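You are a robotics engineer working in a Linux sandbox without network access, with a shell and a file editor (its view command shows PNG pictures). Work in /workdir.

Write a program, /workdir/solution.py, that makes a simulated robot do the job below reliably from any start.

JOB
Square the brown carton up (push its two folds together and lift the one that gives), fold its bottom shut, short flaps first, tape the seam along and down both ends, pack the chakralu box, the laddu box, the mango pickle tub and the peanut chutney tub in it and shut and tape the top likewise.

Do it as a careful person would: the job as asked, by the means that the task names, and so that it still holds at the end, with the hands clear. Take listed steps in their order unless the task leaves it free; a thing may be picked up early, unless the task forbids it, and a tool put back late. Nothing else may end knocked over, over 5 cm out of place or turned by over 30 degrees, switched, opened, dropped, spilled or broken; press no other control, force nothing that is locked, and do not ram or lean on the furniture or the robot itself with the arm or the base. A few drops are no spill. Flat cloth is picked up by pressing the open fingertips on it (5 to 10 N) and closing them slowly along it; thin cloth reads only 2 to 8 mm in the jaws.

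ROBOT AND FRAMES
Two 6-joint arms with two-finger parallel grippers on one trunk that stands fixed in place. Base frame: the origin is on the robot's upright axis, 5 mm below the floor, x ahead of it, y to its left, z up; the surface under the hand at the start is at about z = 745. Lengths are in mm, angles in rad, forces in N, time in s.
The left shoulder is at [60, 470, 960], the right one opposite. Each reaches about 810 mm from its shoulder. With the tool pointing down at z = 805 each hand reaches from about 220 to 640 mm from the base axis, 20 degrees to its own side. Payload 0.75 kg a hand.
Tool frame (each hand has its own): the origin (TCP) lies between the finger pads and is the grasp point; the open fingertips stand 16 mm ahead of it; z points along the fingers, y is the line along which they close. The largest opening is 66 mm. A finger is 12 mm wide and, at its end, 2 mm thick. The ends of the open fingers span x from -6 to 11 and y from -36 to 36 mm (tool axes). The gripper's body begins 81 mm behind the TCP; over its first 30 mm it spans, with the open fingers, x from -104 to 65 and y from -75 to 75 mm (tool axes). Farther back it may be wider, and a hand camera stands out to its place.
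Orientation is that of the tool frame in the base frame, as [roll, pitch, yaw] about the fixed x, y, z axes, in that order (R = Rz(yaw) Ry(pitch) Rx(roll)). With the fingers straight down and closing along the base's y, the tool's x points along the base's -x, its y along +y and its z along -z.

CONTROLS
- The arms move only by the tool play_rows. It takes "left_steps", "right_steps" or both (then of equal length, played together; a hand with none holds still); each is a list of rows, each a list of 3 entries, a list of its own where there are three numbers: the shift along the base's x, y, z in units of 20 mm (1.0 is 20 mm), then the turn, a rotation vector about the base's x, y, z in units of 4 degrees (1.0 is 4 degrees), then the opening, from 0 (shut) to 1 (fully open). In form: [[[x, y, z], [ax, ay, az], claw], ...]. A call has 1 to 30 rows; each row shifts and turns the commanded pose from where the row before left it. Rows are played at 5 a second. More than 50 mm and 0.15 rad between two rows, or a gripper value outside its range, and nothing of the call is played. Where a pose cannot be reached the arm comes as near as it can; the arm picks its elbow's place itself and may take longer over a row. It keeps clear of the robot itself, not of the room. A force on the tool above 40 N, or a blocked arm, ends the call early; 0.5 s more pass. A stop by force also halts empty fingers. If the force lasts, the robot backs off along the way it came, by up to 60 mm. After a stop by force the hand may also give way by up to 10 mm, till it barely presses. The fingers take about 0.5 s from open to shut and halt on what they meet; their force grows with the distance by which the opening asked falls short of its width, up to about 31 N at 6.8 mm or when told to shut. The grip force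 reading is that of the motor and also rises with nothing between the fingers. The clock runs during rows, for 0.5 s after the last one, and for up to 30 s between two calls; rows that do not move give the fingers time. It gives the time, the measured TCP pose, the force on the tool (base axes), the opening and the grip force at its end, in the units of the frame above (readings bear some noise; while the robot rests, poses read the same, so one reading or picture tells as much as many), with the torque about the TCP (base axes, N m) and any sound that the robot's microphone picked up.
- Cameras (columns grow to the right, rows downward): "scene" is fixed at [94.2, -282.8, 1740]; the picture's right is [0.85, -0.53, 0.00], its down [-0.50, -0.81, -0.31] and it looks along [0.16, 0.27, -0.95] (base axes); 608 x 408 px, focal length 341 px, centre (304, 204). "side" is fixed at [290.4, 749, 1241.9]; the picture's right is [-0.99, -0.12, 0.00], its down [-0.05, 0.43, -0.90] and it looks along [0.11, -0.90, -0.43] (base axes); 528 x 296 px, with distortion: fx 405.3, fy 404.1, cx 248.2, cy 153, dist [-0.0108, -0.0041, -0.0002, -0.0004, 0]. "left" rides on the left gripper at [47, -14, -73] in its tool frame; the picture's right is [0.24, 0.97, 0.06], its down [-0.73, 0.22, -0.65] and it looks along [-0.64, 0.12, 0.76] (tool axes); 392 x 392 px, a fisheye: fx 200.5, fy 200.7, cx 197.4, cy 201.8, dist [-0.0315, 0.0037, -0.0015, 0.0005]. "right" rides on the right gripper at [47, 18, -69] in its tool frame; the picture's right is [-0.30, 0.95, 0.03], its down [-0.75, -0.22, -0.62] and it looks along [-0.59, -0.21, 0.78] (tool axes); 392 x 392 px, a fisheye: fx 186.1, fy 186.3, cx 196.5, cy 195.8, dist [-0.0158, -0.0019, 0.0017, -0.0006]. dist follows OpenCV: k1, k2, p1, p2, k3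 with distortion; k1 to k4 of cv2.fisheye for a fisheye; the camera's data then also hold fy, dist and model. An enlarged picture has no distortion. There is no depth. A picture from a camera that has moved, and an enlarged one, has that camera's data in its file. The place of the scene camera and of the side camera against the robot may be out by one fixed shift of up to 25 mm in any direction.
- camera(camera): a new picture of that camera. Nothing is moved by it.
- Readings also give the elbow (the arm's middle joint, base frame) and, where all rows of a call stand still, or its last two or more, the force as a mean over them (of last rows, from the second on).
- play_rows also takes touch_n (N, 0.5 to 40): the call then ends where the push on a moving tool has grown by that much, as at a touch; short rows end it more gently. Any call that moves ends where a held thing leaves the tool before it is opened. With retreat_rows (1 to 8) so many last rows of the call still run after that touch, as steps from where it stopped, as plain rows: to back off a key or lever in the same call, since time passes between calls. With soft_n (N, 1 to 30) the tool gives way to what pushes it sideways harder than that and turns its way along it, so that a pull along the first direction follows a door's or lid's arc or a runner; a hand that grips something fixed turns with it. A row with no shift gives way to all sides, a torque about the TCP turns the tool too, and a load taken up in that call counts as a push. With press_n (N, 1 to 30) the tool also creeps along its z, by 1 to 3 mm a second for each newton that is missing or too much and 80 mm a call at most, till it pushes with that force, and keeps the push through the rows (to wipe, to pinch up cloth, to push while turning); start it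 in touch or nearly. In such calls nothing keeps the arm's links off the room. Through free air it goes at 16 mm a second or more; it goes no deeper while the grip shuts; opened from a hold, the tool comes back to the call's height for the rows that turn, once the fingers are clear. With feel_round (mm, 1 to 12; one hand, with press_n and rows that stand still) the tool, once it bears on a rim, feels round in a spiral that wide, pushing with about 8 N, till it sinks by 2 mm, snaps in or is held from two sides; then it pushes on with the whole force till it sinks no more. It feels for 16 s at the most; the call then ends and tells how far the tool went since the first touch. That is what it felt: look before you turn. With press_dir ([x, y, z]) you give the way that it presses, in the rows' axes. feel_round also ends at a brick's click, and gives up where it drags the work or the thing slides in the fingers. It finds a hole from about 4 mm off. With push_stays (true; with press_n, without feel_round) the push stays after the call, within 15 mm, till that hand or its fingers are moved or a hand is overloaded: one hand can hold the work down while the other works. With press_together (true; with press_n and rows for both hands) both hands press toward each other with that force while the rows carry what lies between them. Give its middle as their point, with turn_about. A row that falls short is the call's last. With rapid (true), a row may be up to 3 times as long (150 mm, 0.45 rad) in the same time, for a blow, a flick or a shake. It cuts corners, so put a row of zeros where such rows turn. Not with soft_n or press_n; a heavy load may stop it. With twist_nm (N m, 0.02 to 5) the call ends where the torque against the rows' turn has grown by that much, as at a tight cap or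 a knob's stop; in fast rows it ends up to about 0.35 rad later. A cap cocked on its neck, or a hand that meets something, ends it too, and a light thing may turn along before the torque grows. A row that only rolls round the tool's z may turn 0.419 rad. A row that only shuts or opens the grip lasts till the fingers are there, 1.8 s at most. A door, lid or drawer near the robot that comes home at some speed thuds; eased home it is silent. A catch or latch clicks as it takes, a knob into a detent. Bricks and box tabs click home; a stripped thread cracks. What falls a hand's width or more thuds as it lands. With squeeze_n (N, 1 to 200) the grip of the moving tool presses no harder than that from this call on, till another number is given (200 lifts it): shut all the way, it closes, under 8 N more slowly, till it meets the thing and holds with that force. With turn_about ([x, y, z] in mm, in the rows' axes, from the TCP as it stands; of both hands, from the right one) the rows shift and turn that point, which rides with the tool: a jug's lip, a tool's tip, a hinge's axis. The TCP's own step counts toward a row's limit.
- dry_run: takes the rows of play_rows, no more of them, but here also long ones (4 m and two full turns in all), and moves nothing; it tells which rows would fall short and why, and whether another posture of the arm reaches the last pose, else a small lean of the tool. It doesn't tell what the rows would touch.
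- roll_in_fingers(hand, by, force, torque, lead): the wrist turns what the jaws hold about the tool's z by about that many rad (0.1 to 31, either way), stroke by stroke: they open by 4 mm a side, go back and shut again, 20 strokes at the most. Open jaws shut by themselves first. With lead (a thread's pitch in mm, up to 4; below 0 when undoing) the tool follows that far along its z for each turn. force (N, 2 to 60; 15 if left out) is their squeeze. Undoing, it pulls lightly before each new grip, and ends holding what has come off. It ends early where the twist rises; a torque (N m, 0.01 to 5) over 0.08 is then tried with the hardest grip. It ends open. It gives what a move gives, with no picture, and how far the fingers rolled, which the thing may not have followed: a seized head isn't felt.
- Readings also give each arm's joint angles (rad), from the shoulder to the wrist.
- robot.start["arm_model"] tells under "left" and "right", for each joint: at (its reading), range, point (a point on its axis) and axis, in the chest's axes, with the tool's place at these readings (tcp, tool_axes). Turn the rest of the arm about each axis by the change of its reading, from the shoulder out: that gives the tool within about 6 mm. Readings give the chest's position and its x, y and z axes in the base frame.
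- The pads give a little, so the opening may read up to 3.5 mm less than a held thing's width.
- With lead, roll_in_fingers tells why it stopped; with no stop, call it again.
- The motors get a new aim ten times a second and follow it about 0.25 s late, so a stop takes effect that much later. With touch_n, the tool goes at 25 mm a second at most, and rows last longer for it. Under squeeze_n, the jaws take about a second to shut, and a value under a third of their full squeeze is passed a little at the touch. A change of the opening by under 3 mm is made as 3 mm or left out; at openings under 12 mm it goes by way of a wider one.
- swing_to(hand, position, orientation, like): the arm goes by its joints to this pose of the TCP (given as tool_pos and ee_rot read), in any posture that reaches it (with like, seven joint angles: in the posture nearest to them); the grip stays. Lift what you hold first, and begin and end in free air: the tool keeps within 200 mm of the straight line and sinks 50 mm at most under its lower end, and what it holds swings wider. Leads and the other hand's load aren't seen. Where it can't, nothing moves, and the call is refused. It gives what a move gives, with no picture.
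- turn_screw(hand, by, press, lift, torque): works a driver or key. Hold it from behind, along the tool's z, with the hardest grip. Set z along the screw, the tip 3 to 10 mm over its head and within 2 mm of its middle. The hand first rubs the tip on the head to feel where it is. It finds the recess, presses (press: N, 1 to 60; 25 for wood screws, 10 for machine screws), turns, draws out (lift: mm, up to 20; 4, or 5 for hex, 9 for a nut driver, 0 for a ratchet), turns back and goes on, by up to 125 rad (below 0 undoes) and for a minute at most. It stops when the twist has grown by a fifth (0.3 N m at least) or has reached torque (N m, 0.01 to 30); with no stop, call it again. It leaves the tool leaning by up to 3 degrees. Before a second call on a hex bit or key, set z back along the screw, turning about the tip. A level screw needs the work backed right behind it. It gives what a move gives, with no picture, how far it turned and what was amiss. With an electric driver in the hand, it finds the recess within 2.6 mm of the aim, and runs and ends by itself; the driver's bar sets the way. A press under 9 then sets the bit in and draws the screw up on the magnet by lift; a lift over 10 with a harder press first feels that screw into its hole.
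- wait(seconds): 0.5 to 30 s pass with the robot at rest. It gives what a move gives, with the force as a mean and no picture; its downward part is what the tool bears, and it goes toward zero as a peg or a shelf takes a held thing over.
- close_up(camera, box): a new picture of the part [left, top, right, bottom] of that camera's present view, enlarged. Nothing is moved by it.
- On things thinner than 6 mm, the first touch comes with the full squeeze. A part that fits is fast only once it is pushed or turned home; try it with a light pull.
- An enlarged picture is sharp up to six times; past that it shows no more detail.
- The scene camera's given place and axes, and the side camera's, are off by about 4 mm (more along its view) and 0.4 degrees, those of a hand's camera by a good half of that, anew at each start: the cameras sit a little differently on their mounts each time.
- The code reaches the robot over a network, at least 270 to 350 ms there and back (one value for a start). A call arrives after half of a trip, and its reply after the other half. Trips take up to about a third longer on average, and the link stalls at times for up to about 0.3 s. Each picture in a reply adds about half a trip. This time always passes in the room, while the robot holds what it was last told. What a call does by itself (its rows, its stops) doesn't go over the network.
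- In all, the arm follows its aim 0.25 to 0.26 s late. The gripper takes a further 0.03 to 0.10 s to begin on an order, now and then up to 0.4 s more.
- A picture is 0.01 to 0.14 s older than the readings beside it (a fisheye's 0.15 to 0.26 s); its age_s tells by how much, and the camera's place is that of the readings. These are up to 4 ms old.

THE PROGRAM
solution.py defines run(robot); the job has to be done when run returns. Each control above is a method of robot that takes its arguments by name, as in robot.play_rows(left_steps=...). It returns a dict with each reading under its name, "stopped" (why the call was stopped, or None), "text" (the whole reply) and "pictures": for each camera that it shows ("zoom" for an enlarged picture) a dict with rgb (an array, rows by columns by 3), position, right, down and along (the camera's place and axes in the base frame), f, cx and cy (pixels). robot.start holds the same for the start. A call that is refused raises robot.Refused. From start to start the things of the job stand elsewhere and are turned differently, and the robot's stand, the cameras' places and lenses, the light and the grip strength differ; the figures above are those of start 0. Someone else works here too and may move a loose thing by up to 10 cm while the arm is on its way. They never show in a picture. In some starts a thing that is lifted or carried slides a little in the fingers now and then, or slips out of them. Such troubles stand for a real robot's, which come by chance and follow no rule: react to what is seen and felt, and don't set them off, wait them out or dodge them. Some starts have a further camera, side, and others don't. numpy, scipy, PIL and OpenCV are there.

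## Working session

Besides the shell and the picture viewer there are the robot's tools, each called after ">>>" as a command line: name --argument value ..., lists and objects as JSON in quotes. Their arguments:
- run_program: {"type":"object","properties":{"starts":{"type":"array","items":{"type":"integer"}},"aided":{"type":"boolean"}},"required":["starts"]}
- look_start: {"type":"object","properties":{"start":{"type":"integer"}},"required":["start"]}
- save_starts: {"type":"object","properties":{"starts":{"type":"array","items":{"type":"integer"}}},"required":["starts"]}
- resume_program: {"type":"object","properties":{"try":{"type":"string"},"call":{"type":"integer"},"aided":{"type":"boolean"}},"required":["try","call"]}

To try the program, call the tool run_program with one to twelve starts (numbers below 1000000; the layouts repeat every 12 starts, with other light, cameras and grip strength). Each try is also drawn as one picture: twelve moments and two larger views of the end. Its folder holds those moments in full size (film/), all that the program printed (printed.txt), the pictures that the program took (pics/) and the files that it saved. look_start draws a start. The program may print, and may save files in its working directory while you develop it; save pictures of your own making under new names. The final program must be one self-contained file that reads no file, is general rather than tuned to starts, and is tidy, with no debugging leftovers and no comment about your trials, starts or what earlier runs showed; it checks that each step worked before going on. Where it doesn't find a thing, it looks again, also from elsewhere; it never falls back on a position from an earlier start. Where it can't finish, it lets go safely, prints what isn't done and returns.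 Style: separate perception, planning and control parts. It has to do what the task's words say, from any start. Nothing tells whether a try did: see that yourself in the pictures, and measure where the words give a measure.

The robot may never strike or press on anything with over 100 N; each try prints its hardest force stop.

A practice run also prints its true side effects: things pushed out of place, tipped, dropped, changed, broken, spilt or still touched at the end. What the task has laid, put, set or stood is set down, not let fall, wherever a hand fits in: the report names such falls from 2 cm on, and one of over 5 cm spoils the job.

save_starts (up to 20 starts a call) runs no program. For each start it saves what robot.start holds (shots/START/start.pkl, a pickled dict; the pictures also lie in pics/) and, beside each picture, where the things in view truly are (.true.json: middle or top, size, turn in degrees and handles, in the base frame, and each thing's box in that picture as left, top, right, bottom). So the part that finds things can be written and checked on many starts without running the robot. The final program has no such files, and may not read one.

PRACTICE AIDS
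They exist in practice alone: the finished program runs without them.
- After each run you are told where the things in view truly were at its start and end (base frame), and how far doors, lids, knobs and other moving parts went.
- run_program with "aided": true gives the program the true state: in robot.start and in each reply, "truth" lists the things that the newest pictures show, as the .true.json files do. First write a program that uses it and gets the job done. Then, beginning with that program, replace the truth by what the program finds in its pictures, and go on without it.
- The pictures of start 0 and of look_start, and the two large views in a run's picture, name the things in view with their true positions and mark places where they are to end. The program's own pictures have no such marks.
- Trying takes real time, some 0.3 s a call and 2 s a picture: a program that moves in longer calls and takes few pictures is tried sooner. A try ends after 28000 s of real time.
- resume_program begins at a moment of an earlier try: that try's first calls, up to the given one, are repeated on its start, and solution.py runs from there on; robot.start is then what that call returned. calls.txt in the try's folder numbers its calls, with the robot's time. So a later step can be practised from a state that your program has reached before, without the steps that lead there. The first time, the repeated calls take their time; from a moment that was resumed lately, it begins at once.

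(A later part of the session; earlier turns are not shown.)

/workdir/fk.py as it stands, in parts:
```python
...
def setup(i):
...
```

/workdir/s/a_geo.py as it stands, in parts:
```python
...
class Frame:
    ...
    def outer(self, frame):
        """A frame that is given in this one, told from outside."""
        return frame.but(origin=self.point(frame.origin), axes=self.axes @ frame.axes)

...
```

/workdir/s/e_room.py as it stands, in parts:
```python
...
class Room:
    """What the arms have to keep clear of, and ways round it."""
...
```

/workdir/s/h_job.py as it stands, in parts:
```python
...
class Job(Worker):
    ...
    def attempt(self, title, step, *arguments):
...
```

```bash
cd /workdir && cat > t2.py <<'P'
from fk import *
import fk
c0=Room.choose
def ch(room,hand,frame,stroke,*a,**k):
    try: w=c0(room,hand,frame,stroke,*a,**k); print(stroke.__name__,hand.name,w.why,w.blockers); return w
    except Failed as e: print(frame.origin,frame.outer(a[0][0]).origin if stroke.__name__=='shifting' else '',e); raise
Room.choose=ch
for i in (2,3):
    r,job=setup(i)
    while job.todo and job.attempt(*job.todo[0]): job.todo.pop(0)
P
python3 t2.py | uniq | awk '!s[$0]++' | cut -c1-170 | head -70
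```

```text
squaring left {'chakralu': -13} {'chakralu box'}
squaring right {'tape': -14} {'tape gun'}
[386.  256.  760.3] [446.  359.9 760.3] the left hand has no room or reach for shifting[]
[386.  256.  760.3] [386.  376.  760.3] the left hand has no room or reach for shifting[]
[386.  256.  760.3] [515.9 331.  760.3] the left hand has no room or reach for shifting[]
[386.  256.  760.3] [461.  385.9 760.3] the left hand has no room or reach for shifting[]
[386.  256.  760.3] [386.  406.  760.3] the left hand has no room or reach for shifting[]
[386.  256.  760.3] [541.9 346.  760.3] the left hand has no room or reach for shifting[]
[386.  256.  760.3] [476.  411.9 760.3] the left hand has no room or reach for shifting[]
[386.  256.  760.3] [386.  436.  760.3] the left hand has no room or reach for shifting[]
[386.  256.  760.3] [567.9 361.  760.3] the left hand has no room or reach for shifting[]
[386.  256.  760.3] [491.  437.9 760.3] the left hand has no room or reach for shifting[]
[386.  256.  760.3] [386.  466.  760.3] the left hand has no room or reach for shifting[]
Trying to square the carton up: the left hand has no room or reach for shifting[].
squaring left {} set()
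squaring right {'laddu': -11, 'mango': 3} {'mango pickle tub', 'laddu box'}
squaring right {'laddu': -16} {'laddu box'}
[ 302.  -395.   754.5] [ 302.  -515.   754.5] the right hand has no room or reach for shifting[]
[ 302.  -395.   754.5] [ 362.  -498.9  754.5] the right hand has no room or reach for shifting[]
[ 302.  -395.   754.5] [ 405.9 -455.   754.5] the right hand has no room or reach for shifting[]
[ 302.  -395.   754.5] [ 302.  -545.   754.5] the right hand has no room or reach for shifting[]
[ 302.  -395.   754.5] [ 302.  -575.   754.5] the right hand has no room or reach for shifting[]
[ 302.  -395.   754.5] [ 302.  -605.   754.5] the right hand has no room or reach for shifting[]
Trying to square the carton up: the right hand has no room or reach for shifting[].
```

```bash
cd /workdir; wc -l s/*.py; cat b.sh
```

```text
  170 s/a_geo.py
  244 s/b_models.py
  195 s/c_vision.py
  110 s/d_eyes.py
  166 s/e_room.py
  184 s/f_strokes.py
  169 s/g_control.py
  458 s/h_job.py
  133 s/z_dev.py
 1829 total
#!/bin/bash
# b.sh final | b.sh [STOP [RUN CALL]] : builds solution.py (dev build: logs, stop before the step named STOP or at the first 'fail', resume state)
cd /workdir; python3 - "$@" <<'P'
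import sys,glob,base64
a=sys.argv[1:]; s='\n\n'.join(open(f).read() for f in sorted(glob.glob('s/[a-h]_*.py')))
if a[:1]!=['final']:
    s+='\n\n'+open('s/z_dev.py').read()
    if a and a[0]: s+='STOP = %r\n'%a[0]
    if len(a)>1: s+='STATE = %r\n'%base64.b64encode(open(glob.glob(f'runs/{a[1]}*/state_{a[2]}.pkl')[0],'rb').read()).decode()
compile(s,'solution.py','exec'); open('solution.py','w').write(s); print(len(s.split('\n')),'lines')
P
```

```bash
cd /workdir; cat s/h_job.py
```

```text
# =========================================================================== job

def station(x, y, yaw):
    return BASE.moved((x, y, 0), yaw)


def best_of(plan, cases):
    """The ways that plan gives for the first of the cases that is good enough, or else for the best one."""
    best, best_merit, failure = None, -np.inf, Failed('there is no free place')
    for case in cases:
        try:
            ways = plan(*case)
        except Failed as error:
            failure = error
            continue
        merit = min(way.merit for way in ways)
        if merit > best_merit:
            best, best_merit = ways, merit
        if merit > 10:
            break
    if best is None:
        raise failure
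    return best


class Worker:
    """What the steps of the job have in common: looking for things, getting at them, and moving them."""
    MIDDLE = station(412, -54, -56)

    def __init__(self, robot):
        self.rig = Rig(robot)
        self.room, (self.left, self.right) = self.rig.room, self.rig.hands
        self.eyes, self.things = Eyes(robot, self.room), self.room.things
        self.load, self.gun_home = None, None

    @property
    def carton(self):
        return self.things['carton']

    def nearest_hand(self, point):
        return min(self.rig.hands, key=lambda hand: math.dist(point, hand.arm.shoulder))

    def views_from(self, hand, postures):
        """The joint readings and the hand camera's view in each of the postures."""
        views = []
        for posture in postures:
            self.rig.travel(hand, posture, 1.0)
            self.rig.wait()
            views.append((hand.joints, self.eyes.from_hand(hand)))
        self.rig.park(hand)
        return views

    def seek(self, name, *guesses):
        """Finds a thing: where it is guessed to be, else anywhere in the scene camera's view, else with the hands' cameras."""
        if self.eyes.find(name, *guesses):
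            return
        self.rig.park(*(hand for hand in self.rig.hands if not hand.held))
        if self.eyes.scan(name, guesses, self.eyes.tiles()) and self.eyes.find(name, self.things[name]):
            return
        for middle in [guesses[0].origin] + self.eyes.TILES:
            hand = next((self.rig.hands[hand is self.left] for hand in self.rig.hands if hand.held), self.nearest_hand(middle))
            views = self.views_from(hand, self.room.viewpoints(hand, middle, 2, distances=(330, 400)))
            if self.eyes.scan(name, guesses, [(middle, view) for _, view in views]):
                return
        raise Failed(f'the {name} is nowhere to be seen')

    def look_round(self):
        """Finds again whatever seems to have moved, and tells whether anything has."""
        before = dict(self.things)
        for name in self.eyes.moved_things():
            self.seek(name, self.things[name])
        moved = [name for name, thing in before.items() if not self.things[name].near(thing, 8, 4)]
        if 'tape gun' in moved and before['tape gun'].near(self.gun_home, 20, 10):
            self.gun_home = self.things['tape gun']
        return bool(moved)

    def approach(self, plan):
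        """Takes the hands to the beginning of the ways that plan gives. What is in the way is set aside first."""
        for _ in range(6):
            ways = plan()
            blockers = sorted(name for way in ways for name in way.blockers)
            if blockers:
                self.set_aside(blockers[0], ways)
                continue
            for way in ways:
                self.rig.travel(way.hand, way.path[0], way.poses('ready')[0].grip)
            if not self.look_round():
                return ways
        raise Failed('the way could not be cleared')

    def grasp(self, name, plan):
        """Shuts a hand on a thing after a close look at it, by a way that is told in the thing's frame."""
        for _ in range(3):
            way, = self.approach(plan)
            hand = way.hand
            self.rig.wait()
            if not self.eyes.locate(name, [(self.eyes.from_hand(hand), way.frame)], 20, 9):
                self.rig.park()
                self.seek(name, way.frame)
            elif self.things[name].near(way.frame, 10, 6):
                break
        else:
            raise Failed(f'the {name} was not seen under the hand')
        way.frame = thing = self.things[name]
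        self.rig.arrive([way], 'over', 50, within=1.5)
        self.rig.perform([way], 'reach', 40)
        self.rig.jaws(hand, 0.0, squeeze_n=thing.SQUEEZE)
        self.rig.wait()
        self.load, hand.held, hand.weight = (name, way), way.poses('reach')[0].inner(self.things.pop(name)), 0.0
        if abs(hand.width - thing.thickness) > 7:
            raise Failed(f'the jaws missed the {name}')
        hand.weight = 0.6 * thing.WEIGHT * (way.poses('lift')[-1].origin[2] > hand.goal.origin[2] + 10)
        self.rig.perform([way], 'lift', 55, 20)
        hand.weight /= 0.6
        return way

    def release(self):
        """Opens the jaws that hold the load, and takes it to rest where it is."""
        name, way = self.load
        hand = way.hand
        thing = hand.tool.outer(hand.held)
        self.things[name] = thing.but(axes=rot(UP, thing.yaw)).rested(self.room.table)
        self.load, hand.held = None, None
        self.rig.jaws(hand, way.poses('ready')[0].grip)
        self.rig.jaws(hand, hand.grip, squeeze_n=200)

    def put_back(self):
        """Sets the load down where it was taken from."""
        name, way = self.load
        hand, poses = way.hand, way.poses('lift')
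        strides = [hand.goal.strides(pose, 25, 10) for pose in poses]
        if min(strides) > 1:
            self.rig.travel(hand, hand.arm.posture(poses[-1], way.path[-1]))
        else:
            poses = poses[:1 + strides.index(1)]
        hand.weight *= 0.6
        self.rig.trace({hand: poses[::-1]}, 55, 20)
        self.release()
        self.rig.perform([way], 'ready', 60)
        self.rig.park()
        self.seek(name, self.things[name])

    def shift(self, name, goals):
        """Moves a loose thing to the first of the goals that suits. Goods are lifted a little; the gun is drawn over the table."""
        def plan(goal):
            thing = self.things[name]
            lift, hand = 55 * isinstance(thing, Good), self.nearest_hand(thing.origin)
            return [self.room.choose(hand, thing, shifting, [thing.inner(goal)], [lift], grasps_of(thing), touching=[name], takes=thing)]

        way = self.grasp(name, lambda: best_of(plan, [(goal,) for goal in goals]))
        self.rig.perform([way], 'carry', 60)
        self.release()
        self.rig.perform([way], 'leave', 60)
        self.rig.park()
        self.seek(name, self.things[name], way.frame)

    def free_places(self, name, turns=(0,)):
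        """Places to which a loose thing may go, nearest first. It comes no nearer to the table's edge than is known to be safe."""
        thing, solids = self.things[name], self.room.solids(name, 'table').values()
        places = (thing.moved(rot(UP, azimuth) @ X * distance, turn) for distance in range(0, 220, 30) for turn in turns
                  for azimuth in range(0, 360, 30 if distance else 360))
        return (place for place in places if place.origin[0] > min(thing.origin[0] - 1, 360)
                and min(solid.distance(place.rim()).min() for solid in solids) > (35 if isinstance(thing, Good) else 15))

    def set_aside(self, name, ways):
        if self.load:
            raise Failed(f'the {name} is in the way')
        swept = np.vstack([way.swept for way in ways])
        self.rig.park()
        places = (place for place in self.free_places(name) if (place.solid().distance(swept[:, :3]) - swept[:, 3]).min() > 20
                  and np.linalg.norm((place.rim() - self.MIDDLE.origin)[:, :2], axis=1).min() > 240)
        self.shift(name, list(itertools.islice(places, 12)))

    def carry(self, goals):
        """Takes the carton between both hands to the first of the goals (station, roll about its length) that suits."""
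        def plan(goal, roll, lift):
            stages = moving_carton(self.carton, goal, roll, lift)
            sweeps = np.insert(np.vstack([stage.rim() for stage in stages[2:]]), 3, 2.0, axis=1)
            pairs, ways = (0, 180, -20, 160, 20, 200, -40, 140, 40, 220)[:10 if roll else 2], []
            for hand in (self.right, self.left):
                leans = (0.8, 1.2) if hand is self.right and self.carton.flaps.any() and not roll else (0.24,)
                ways.append(self.room.choose(hand, BASE, clasping, [stages], [-hand.side], pairs, leans, (0.2, 0.0), sweeps=sweeps))
            ways[0].stages = stages
            return ways

        ways = self.approach(lambda: best_of(plan, goals))
        first, *_, last = ways[0].stages
        self.rig.perform(ways, 'press', 30)
        self.rig.perform(ways, 'carry', 40, 18)
        self.things['carton'] = last
        self.rig.perform(ways, 'leave', 30)
        self.seek('carton', last, first.but(origin=last.origin, axes=rot(UP, last.yaw - first.yaw) @ first.axes).rested(self.room.table), first)
        self.rig.park()

    def bring(self, goal):
        """Has the carton stand at a station, with the end that is to be worked on uppermost."""
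        for _ in range(6):
            if self.carton.roll:
                rolls = (-90, 90) if abs(self.carton.roll) == 180 else (-self.carton.roll,)
                self.carry([(station(*place), roll, lift) for lift in (14, 48) for place in ROLLING for roll in rolls])
            elif goal is None or self.carton.near(goal, 12, 3.5):
                return
            else:
                self.carry([(goal, 0, 0)])
        raise Failed('the carton could not be brought to its place')


ROLLING = [(415, -30, -70), (415, -30, -80), (415, -30, -90), (440, -30, -80), (390, -30, -80)]


class Job(Worker):
    """The steps of the job. Each of them checks its result, and is tried anew if it fails."""
    TRIES = 4

    def __init__(self, robot):
        super().__init__(robot)
        self.tried, self.free_slots = 0, [(column, row) for row in (1, -1) for column in (1, -1, 0)]
        self.todo = [('find the carton and calibrate the arms', self.calibrate), ('find the other things', self.survey),
                     ('square the carton up', self.square), *self.shutting('bottom'), ('turn the carton over', self.turn_over),
                     *((f'pack the {name}', self.pack, name) for name in GOODS), *self.shutting('top'), ('put the tape gun back', self.tidy)]

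    def shutting(self, end):
        return [(f"fold the {end}'s short flaps", self.fold_short_flaps), (f"fold the {end}'s far flap", self.fold_far_flap),
                (f"fold the {end}'s near flap", self.fold_near_flap), (f'tape the {end}', self.tape)]

    def do(self):
        while self.todo and self.attempt(*self.todo[0]):
            self.todo.pop(0)
        print('Not done: ' + '; '.join(step[0] for step in self.todo) + '.' if self.todo else 'The carton is packed and taped.')

    def attempt(self, title, step, *arguments):
        for self.tried in range(self.TRIES):
            try:
                step(*arguments)
                return True
            except Failed as failure:
                print(f'Trying to {title}: {failure}.')
                self.recover()
        return False

    def recover(self):
        pass

    def calibrate(self):
        """Finds the flat carton, and from both hands' views of it how the arms, the cameras and the table truly stand."""
        for hand in self.rig.hands:
            self.rig.swing(hand, hand.aim)
        self.rig.park()
        self.eyes.locate('leaflet', [(self.eyes.overhead(vec(720, 0, 850)[None], 420), Leaflet((690, 0, TABLE), rot(UP, -90)))], 280, 180)
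        self.seek('carton', Carton(self.MIDDLE.origin, rot(UP, -90) @ rot(X, 90), 2).rested(TABLE))
        shots = {hand.calibration: self.views_from(hand, self.room.viewpoints(hand, self.carton.origin, 14)) for hand in self.rig.hands}
        (carton, offsets, calibrations), counts = calibrate(self.carton, self.eyes.around([self.carton], 40), shots)
        if counts[:, 0].sum() < 0.85 * counts[:, 1].sum():
            raise Failed('the views of the carton do not agree')
        self.things['carton'], self.eyes.offsets, self.room.table = carton, offsets, carton.solid().lowest()
        self.left.calibration, self.right.calibration = calibrations

    def survey(self):
        if 'leaflet' in self.things:
            self.eyes.find('leaflet', self.things['leaflet'].rested(self.room.table))
        tiles = self.eyes.tiles()
        for name, thing in {'tape gun': Gun(BASE.origin, BASE.axes), **GOODS}.items():
            guess = self.MIDDLE.outer(thing).rested(self.room.table)
            self.seek(name, self.things[name] if self.eyes.scan(name, [guess], tiles) else guess)
        self.gun_home = self.things['tape gun']

    def square(self):
        def plan(v, drift):
            wall = station(*self.carton.point(-WIDTH / 2 * vec(cos(self.carton.skew), sin(self.carton.skew), 0))[:2], self.carton.yaw).moved(UP * self.room.table)
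            rise = (0, 1.5, -1.5)[self.tried % 3]
            return [self.room.choose(hand, wall, squaring, [-hand.side], [self.carton.skew], [v], [drift], [rise], (-1, 1), touching=('carton', 'table'))
                    for hand in self.rig.hands]

        def tip(way):
            return way.frame.local(way.hand.tool.point(Pose.TIP))

        def standing(skew, u):
            return ways[0].frame.outer(self.carton.but(origin=X * (u + WIDTH / 2 * cos(skew)), axes=rot(X, 90), skew=skew)).rested(self.room.table)

        rig = self.rig
        if self.carton.skew > 78:
            return
        ways = self.approach(lambda: best_of(plan, itertools.product((-15, 15, -40, 40), (60, 30, 0))))
        rig.perform(ways, 'feel', 30)
        for way in ways:
            way.frame = way.frame.moved(UP * np.clip(tip(way)[2], -4, 4))
        rig.perform(ways, 'hover', 40)
        rig.arrive(ways, 'level', 20, within=0.6)
        rig.perform(ways, 'squeeze', 20)
        rig.perform(ways, 'lift', 40)
        if self.carton.skew < 25 and math.dist(*map(tip, ways)) > LENGTH + WIDTH - 6:
            rig.trace({way.hand: way.poses('ready', 'hover', 'level', 'squeeze', 'lift')[::-1] for way in ways}, 40)
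            raise Failed('the folds did not part')
        rig.perform(ways, 'raise', 40)
        rig.perform(ways, 'hold', 40)
        u = tip(ways[0])[0] + END
        self.things['carton'] = standing(88, u)
        rig.perform(ways, 'give way', 100)
        rig.park(self.left)
        rig.perform(ways, 'bend', 40)
        rig.wait(2)
        rig.perform(ways, 'leave', 30)
        rig.park()
        self.seek('carton', *(standing(skew, u) for skew in (88, 78, 98, 66, 50, 30, 2)))
        if self.carton.skew < 78:
            raise Failed('the carton has sprung back')

    def check_flaps(self, flaps, expected, least):
        self.things['carton'], before = self.carton.folded(flaps, expected), self.carton
        self.rig.park()
        self.seek('carton', self.carton, before)
        angles = self.eyes.flap_angles(*flaps)
        if min(angles) < least:
            self.things['carton'] = self.carton.folded(flaps, angles)
            raise Failed('a flap has sprung back')
        self.things['carton'] = self.carton.folded(flaps, expected)

    def fold_short_flaps(self):
        """Folds both short flaps right in, and holds them there till they have lost their spring."""
        self.bring(self.MIDDLE)
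        ways = self.approach(lambda: [self.room.choose(hand, self.carton, folding_a_short_flap, [-hand.side], (1, -1), (0, 0.15, -0.15, 0.3, -0.3))
                                      for hand in self.rig.hands])
        self.rig.perform(ways, 'fold', 30)
        self.rig.wait(25)
        self.rig.perform(ways, 'leave', 30)
        self.check_flaps([LEFT, RIGHT], 80, least=68)

    def fold_far_flap(self):
        rig = self.rig
        self.bring(self.MIDDLE)
        push, wedge = self.approach(lambda: [self.room.choose(self.left, self.carton, folding_the_far_flap, (1, -1), (0, -0.15, -0.3)),
                                             self.room.choose(self.right, self.carton, wedging_the_short_flaps)])
        rig.perform([wedge], 'lower', 50)
        rig.perform([wedge], 'wedge', 15)
        rig.jaws(self.right, 1.0)
        rig.perform([push], 'fold', 12)
        rig.jaws(self.right, 0.4)
        rig.perform([wedge], 'leave', 100)
        rig.wait(15)
        rig.perform([push], 'leave', 40)
        self.check_flaps([FAR], 52, least=40)

    def fold_near_flap(self):
        rig = self.rig
        self.bring(self.MIDDLE)
        push, brace = ways = self.approach(lambda: [self.room.choose(self.right, self.carton, folding_the_near_flap, (1, -1)),
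                                                    self.room.choose(self.left, self.carton, bracing_the_far_wall, (1, -1), (-0.45, -0.35))])
        rig.perform(ways, 'touch', 30)
        (stand,), outward, lean = brace.poses('touch'), self.carton.axes[:, 1], 0.0
        for pose in push.poses('fold'):
            lean = np.clip(lean + (self.left.tool.origin - stand.origin) @ outward, -3, 25)  # the soft arm must not yield
            rig.trace({self.right: [pose], self.left: [stand.moved(-lean * outward)]}, 8)
        rig.wait(15)
        rig.perform(ways, 'leave', 30)
        self.check_flaps([NEAR], 52, least=38)

    def take_gun(self):
        def lift(gun):
            return [self.room.choose(self.right, gun, lifting_the_gun, (1, -1), (0, 30, -30), (0, -60, 60, -120), (0, -60, 60), touching=['tape gun'], takes=gun)]

        def handy(gun):
            try:
                return lift(gun)[0].ease > 0.1
            except Failed:
                return False

        if not handy(self.things['tape gun']):
            self.shift('tape gun', list(itertools.islice(filter(handy, self.free_places('tape gun', (0, 15, -15, 30, -30))), 6)))
        self.grasp('tape gun', lambda: lift(self.things['tape gun']))

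    def lay_tape(self):
        """Makes one pass with the gun. Tells whether the tape was heard to come off the roll all the way."""
        def rips(phase):
            before = self.rig.heard.count('rip')
            self.rig.perform([roller], phase, 20, 12)
            return self.rig.heard.count('rip') - before

        roller, holder = self.approach(lambda: [self.room.choose(self.right, self.carton, taping, [self.right.held]),
                                                self.room.choose(self.left, self.carton, holding_the_flaps_down, (1, -1))])
        self.rig.perform([holder], 'hold', 30)
        shut = self.carton.folded([NEAR, RIGHT, FAR, LEFT], 90)
        if not self.eyes.locate('carton', [(self.eyes.around([shut], 40), shut)], 25, 8):
            raise Failed('the flaps did not go down')
        self.right.held = self.eyes.held_gun(self.right)
        roller = Way(self.right, self.carton, taping(self.right.held))
        right_end, first_half = rips('right end'), rips('first half')
        if first_half < 2:
            raise Failed('the tape did not take')
        self.rig.perform([holder], 'give way', 35)
        second_half, left_end = rips('second half'), rips('left end')
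        self.rig.perform([roller], 'cut', 40, 15)
        self.rig.perform([holder], 'leave', 80)
        return min(right_end, left_end) >= 2 and first_half + second_half >= 9

    def is_taped(self):
        if not self.eyes.taped(self.eyes.around([self.carton]), [(u, 0, LONG_HINGE + CARD / 2) for u in range(-102, 103, 6)]):
            return False
        for hand in self.rig.hands:
            end = -hand.side
            postures = self.room.viewpoints(hand, self.carton.point((end * END, 0, 30)), 1, self.carton.yaw + 90 + 90 * end + vec(0, -25, 25), (25, 40), (150, 190))
            for _, view in self.views_from(hand, postures):
                if not self.eyes.taped(view, [(end * END, 0, z) for z in range(8, 45, 6)]):
                    return False
        return True

    def tape(self):
        self.bring(self.MIDDLE)
        self.take_gun()
        if not self.lay_tape():
            self.rig.park(self.left)
            self.lay_tape()
        self.rig.park(self.left)
        self.put_back()
        self.seek('carton', self.carton)
        if not self.is_taped():
            raise Failed('the tape does not run all the way')

    def turn_over(self):
        if self.carton.flaps[0].any():
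            self.things['carton'] = self.carton.flipped()
        self.bring(None)

    def pack(self, name):
        good = self.things[name]
        hand = self.nearest_hand(good.origin)

        def plan(column, row):
            way = self.room.choose(hand, self.carton, putting_in, [good], [hand.side], [column], [row])
            way.slot = column, row
            return [way]

        def put():
            return best_of(plan, [slot for slot in self.free_slots if good.is_tub == (slot[0] == 0)])

        self.bring(station(407, 80 * hand.side, 4 * hand.side - 90) if good.is_tub else station(403, 37 * hand.side, 10 * hand.side - 90))
        put()
        self.grasp(name, lambda: [self.room.choose(hand, self.things[name], picking_up, grasps_of(good), touching=[name])])
        way, = self.approach(put)
        self.rig.perform([way], 'lower', 40)
        if abs(hand.width - good.thickness) > 7:
            raise Failed(f'the {name} has slipped')
        self.release()
        self.rig.trace({hand: [pose.but(grip=1.0) for pose in way.poses('lower')[::-1]]}, 60)
        del self.things[name]
        self.free_slots = [slot for slot in self.free_slots if slot != way.slot and not slot[0] == way.slot[0] != 0]
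        self.rig.park()
        self.seek('carton', self.carton)

    def tidy(self):
        self.look_round()
        if not self.things['tape gun'].near(self.gun_home, 20, 10):
            self.shift('tape gun', [self.gun_home])
        if not self.things['tape gun'].near(self.gun_home, 30, 18):
            raise Failed('the tape gun is not where it was')


def run(robot):
    Job(robot).do()
```

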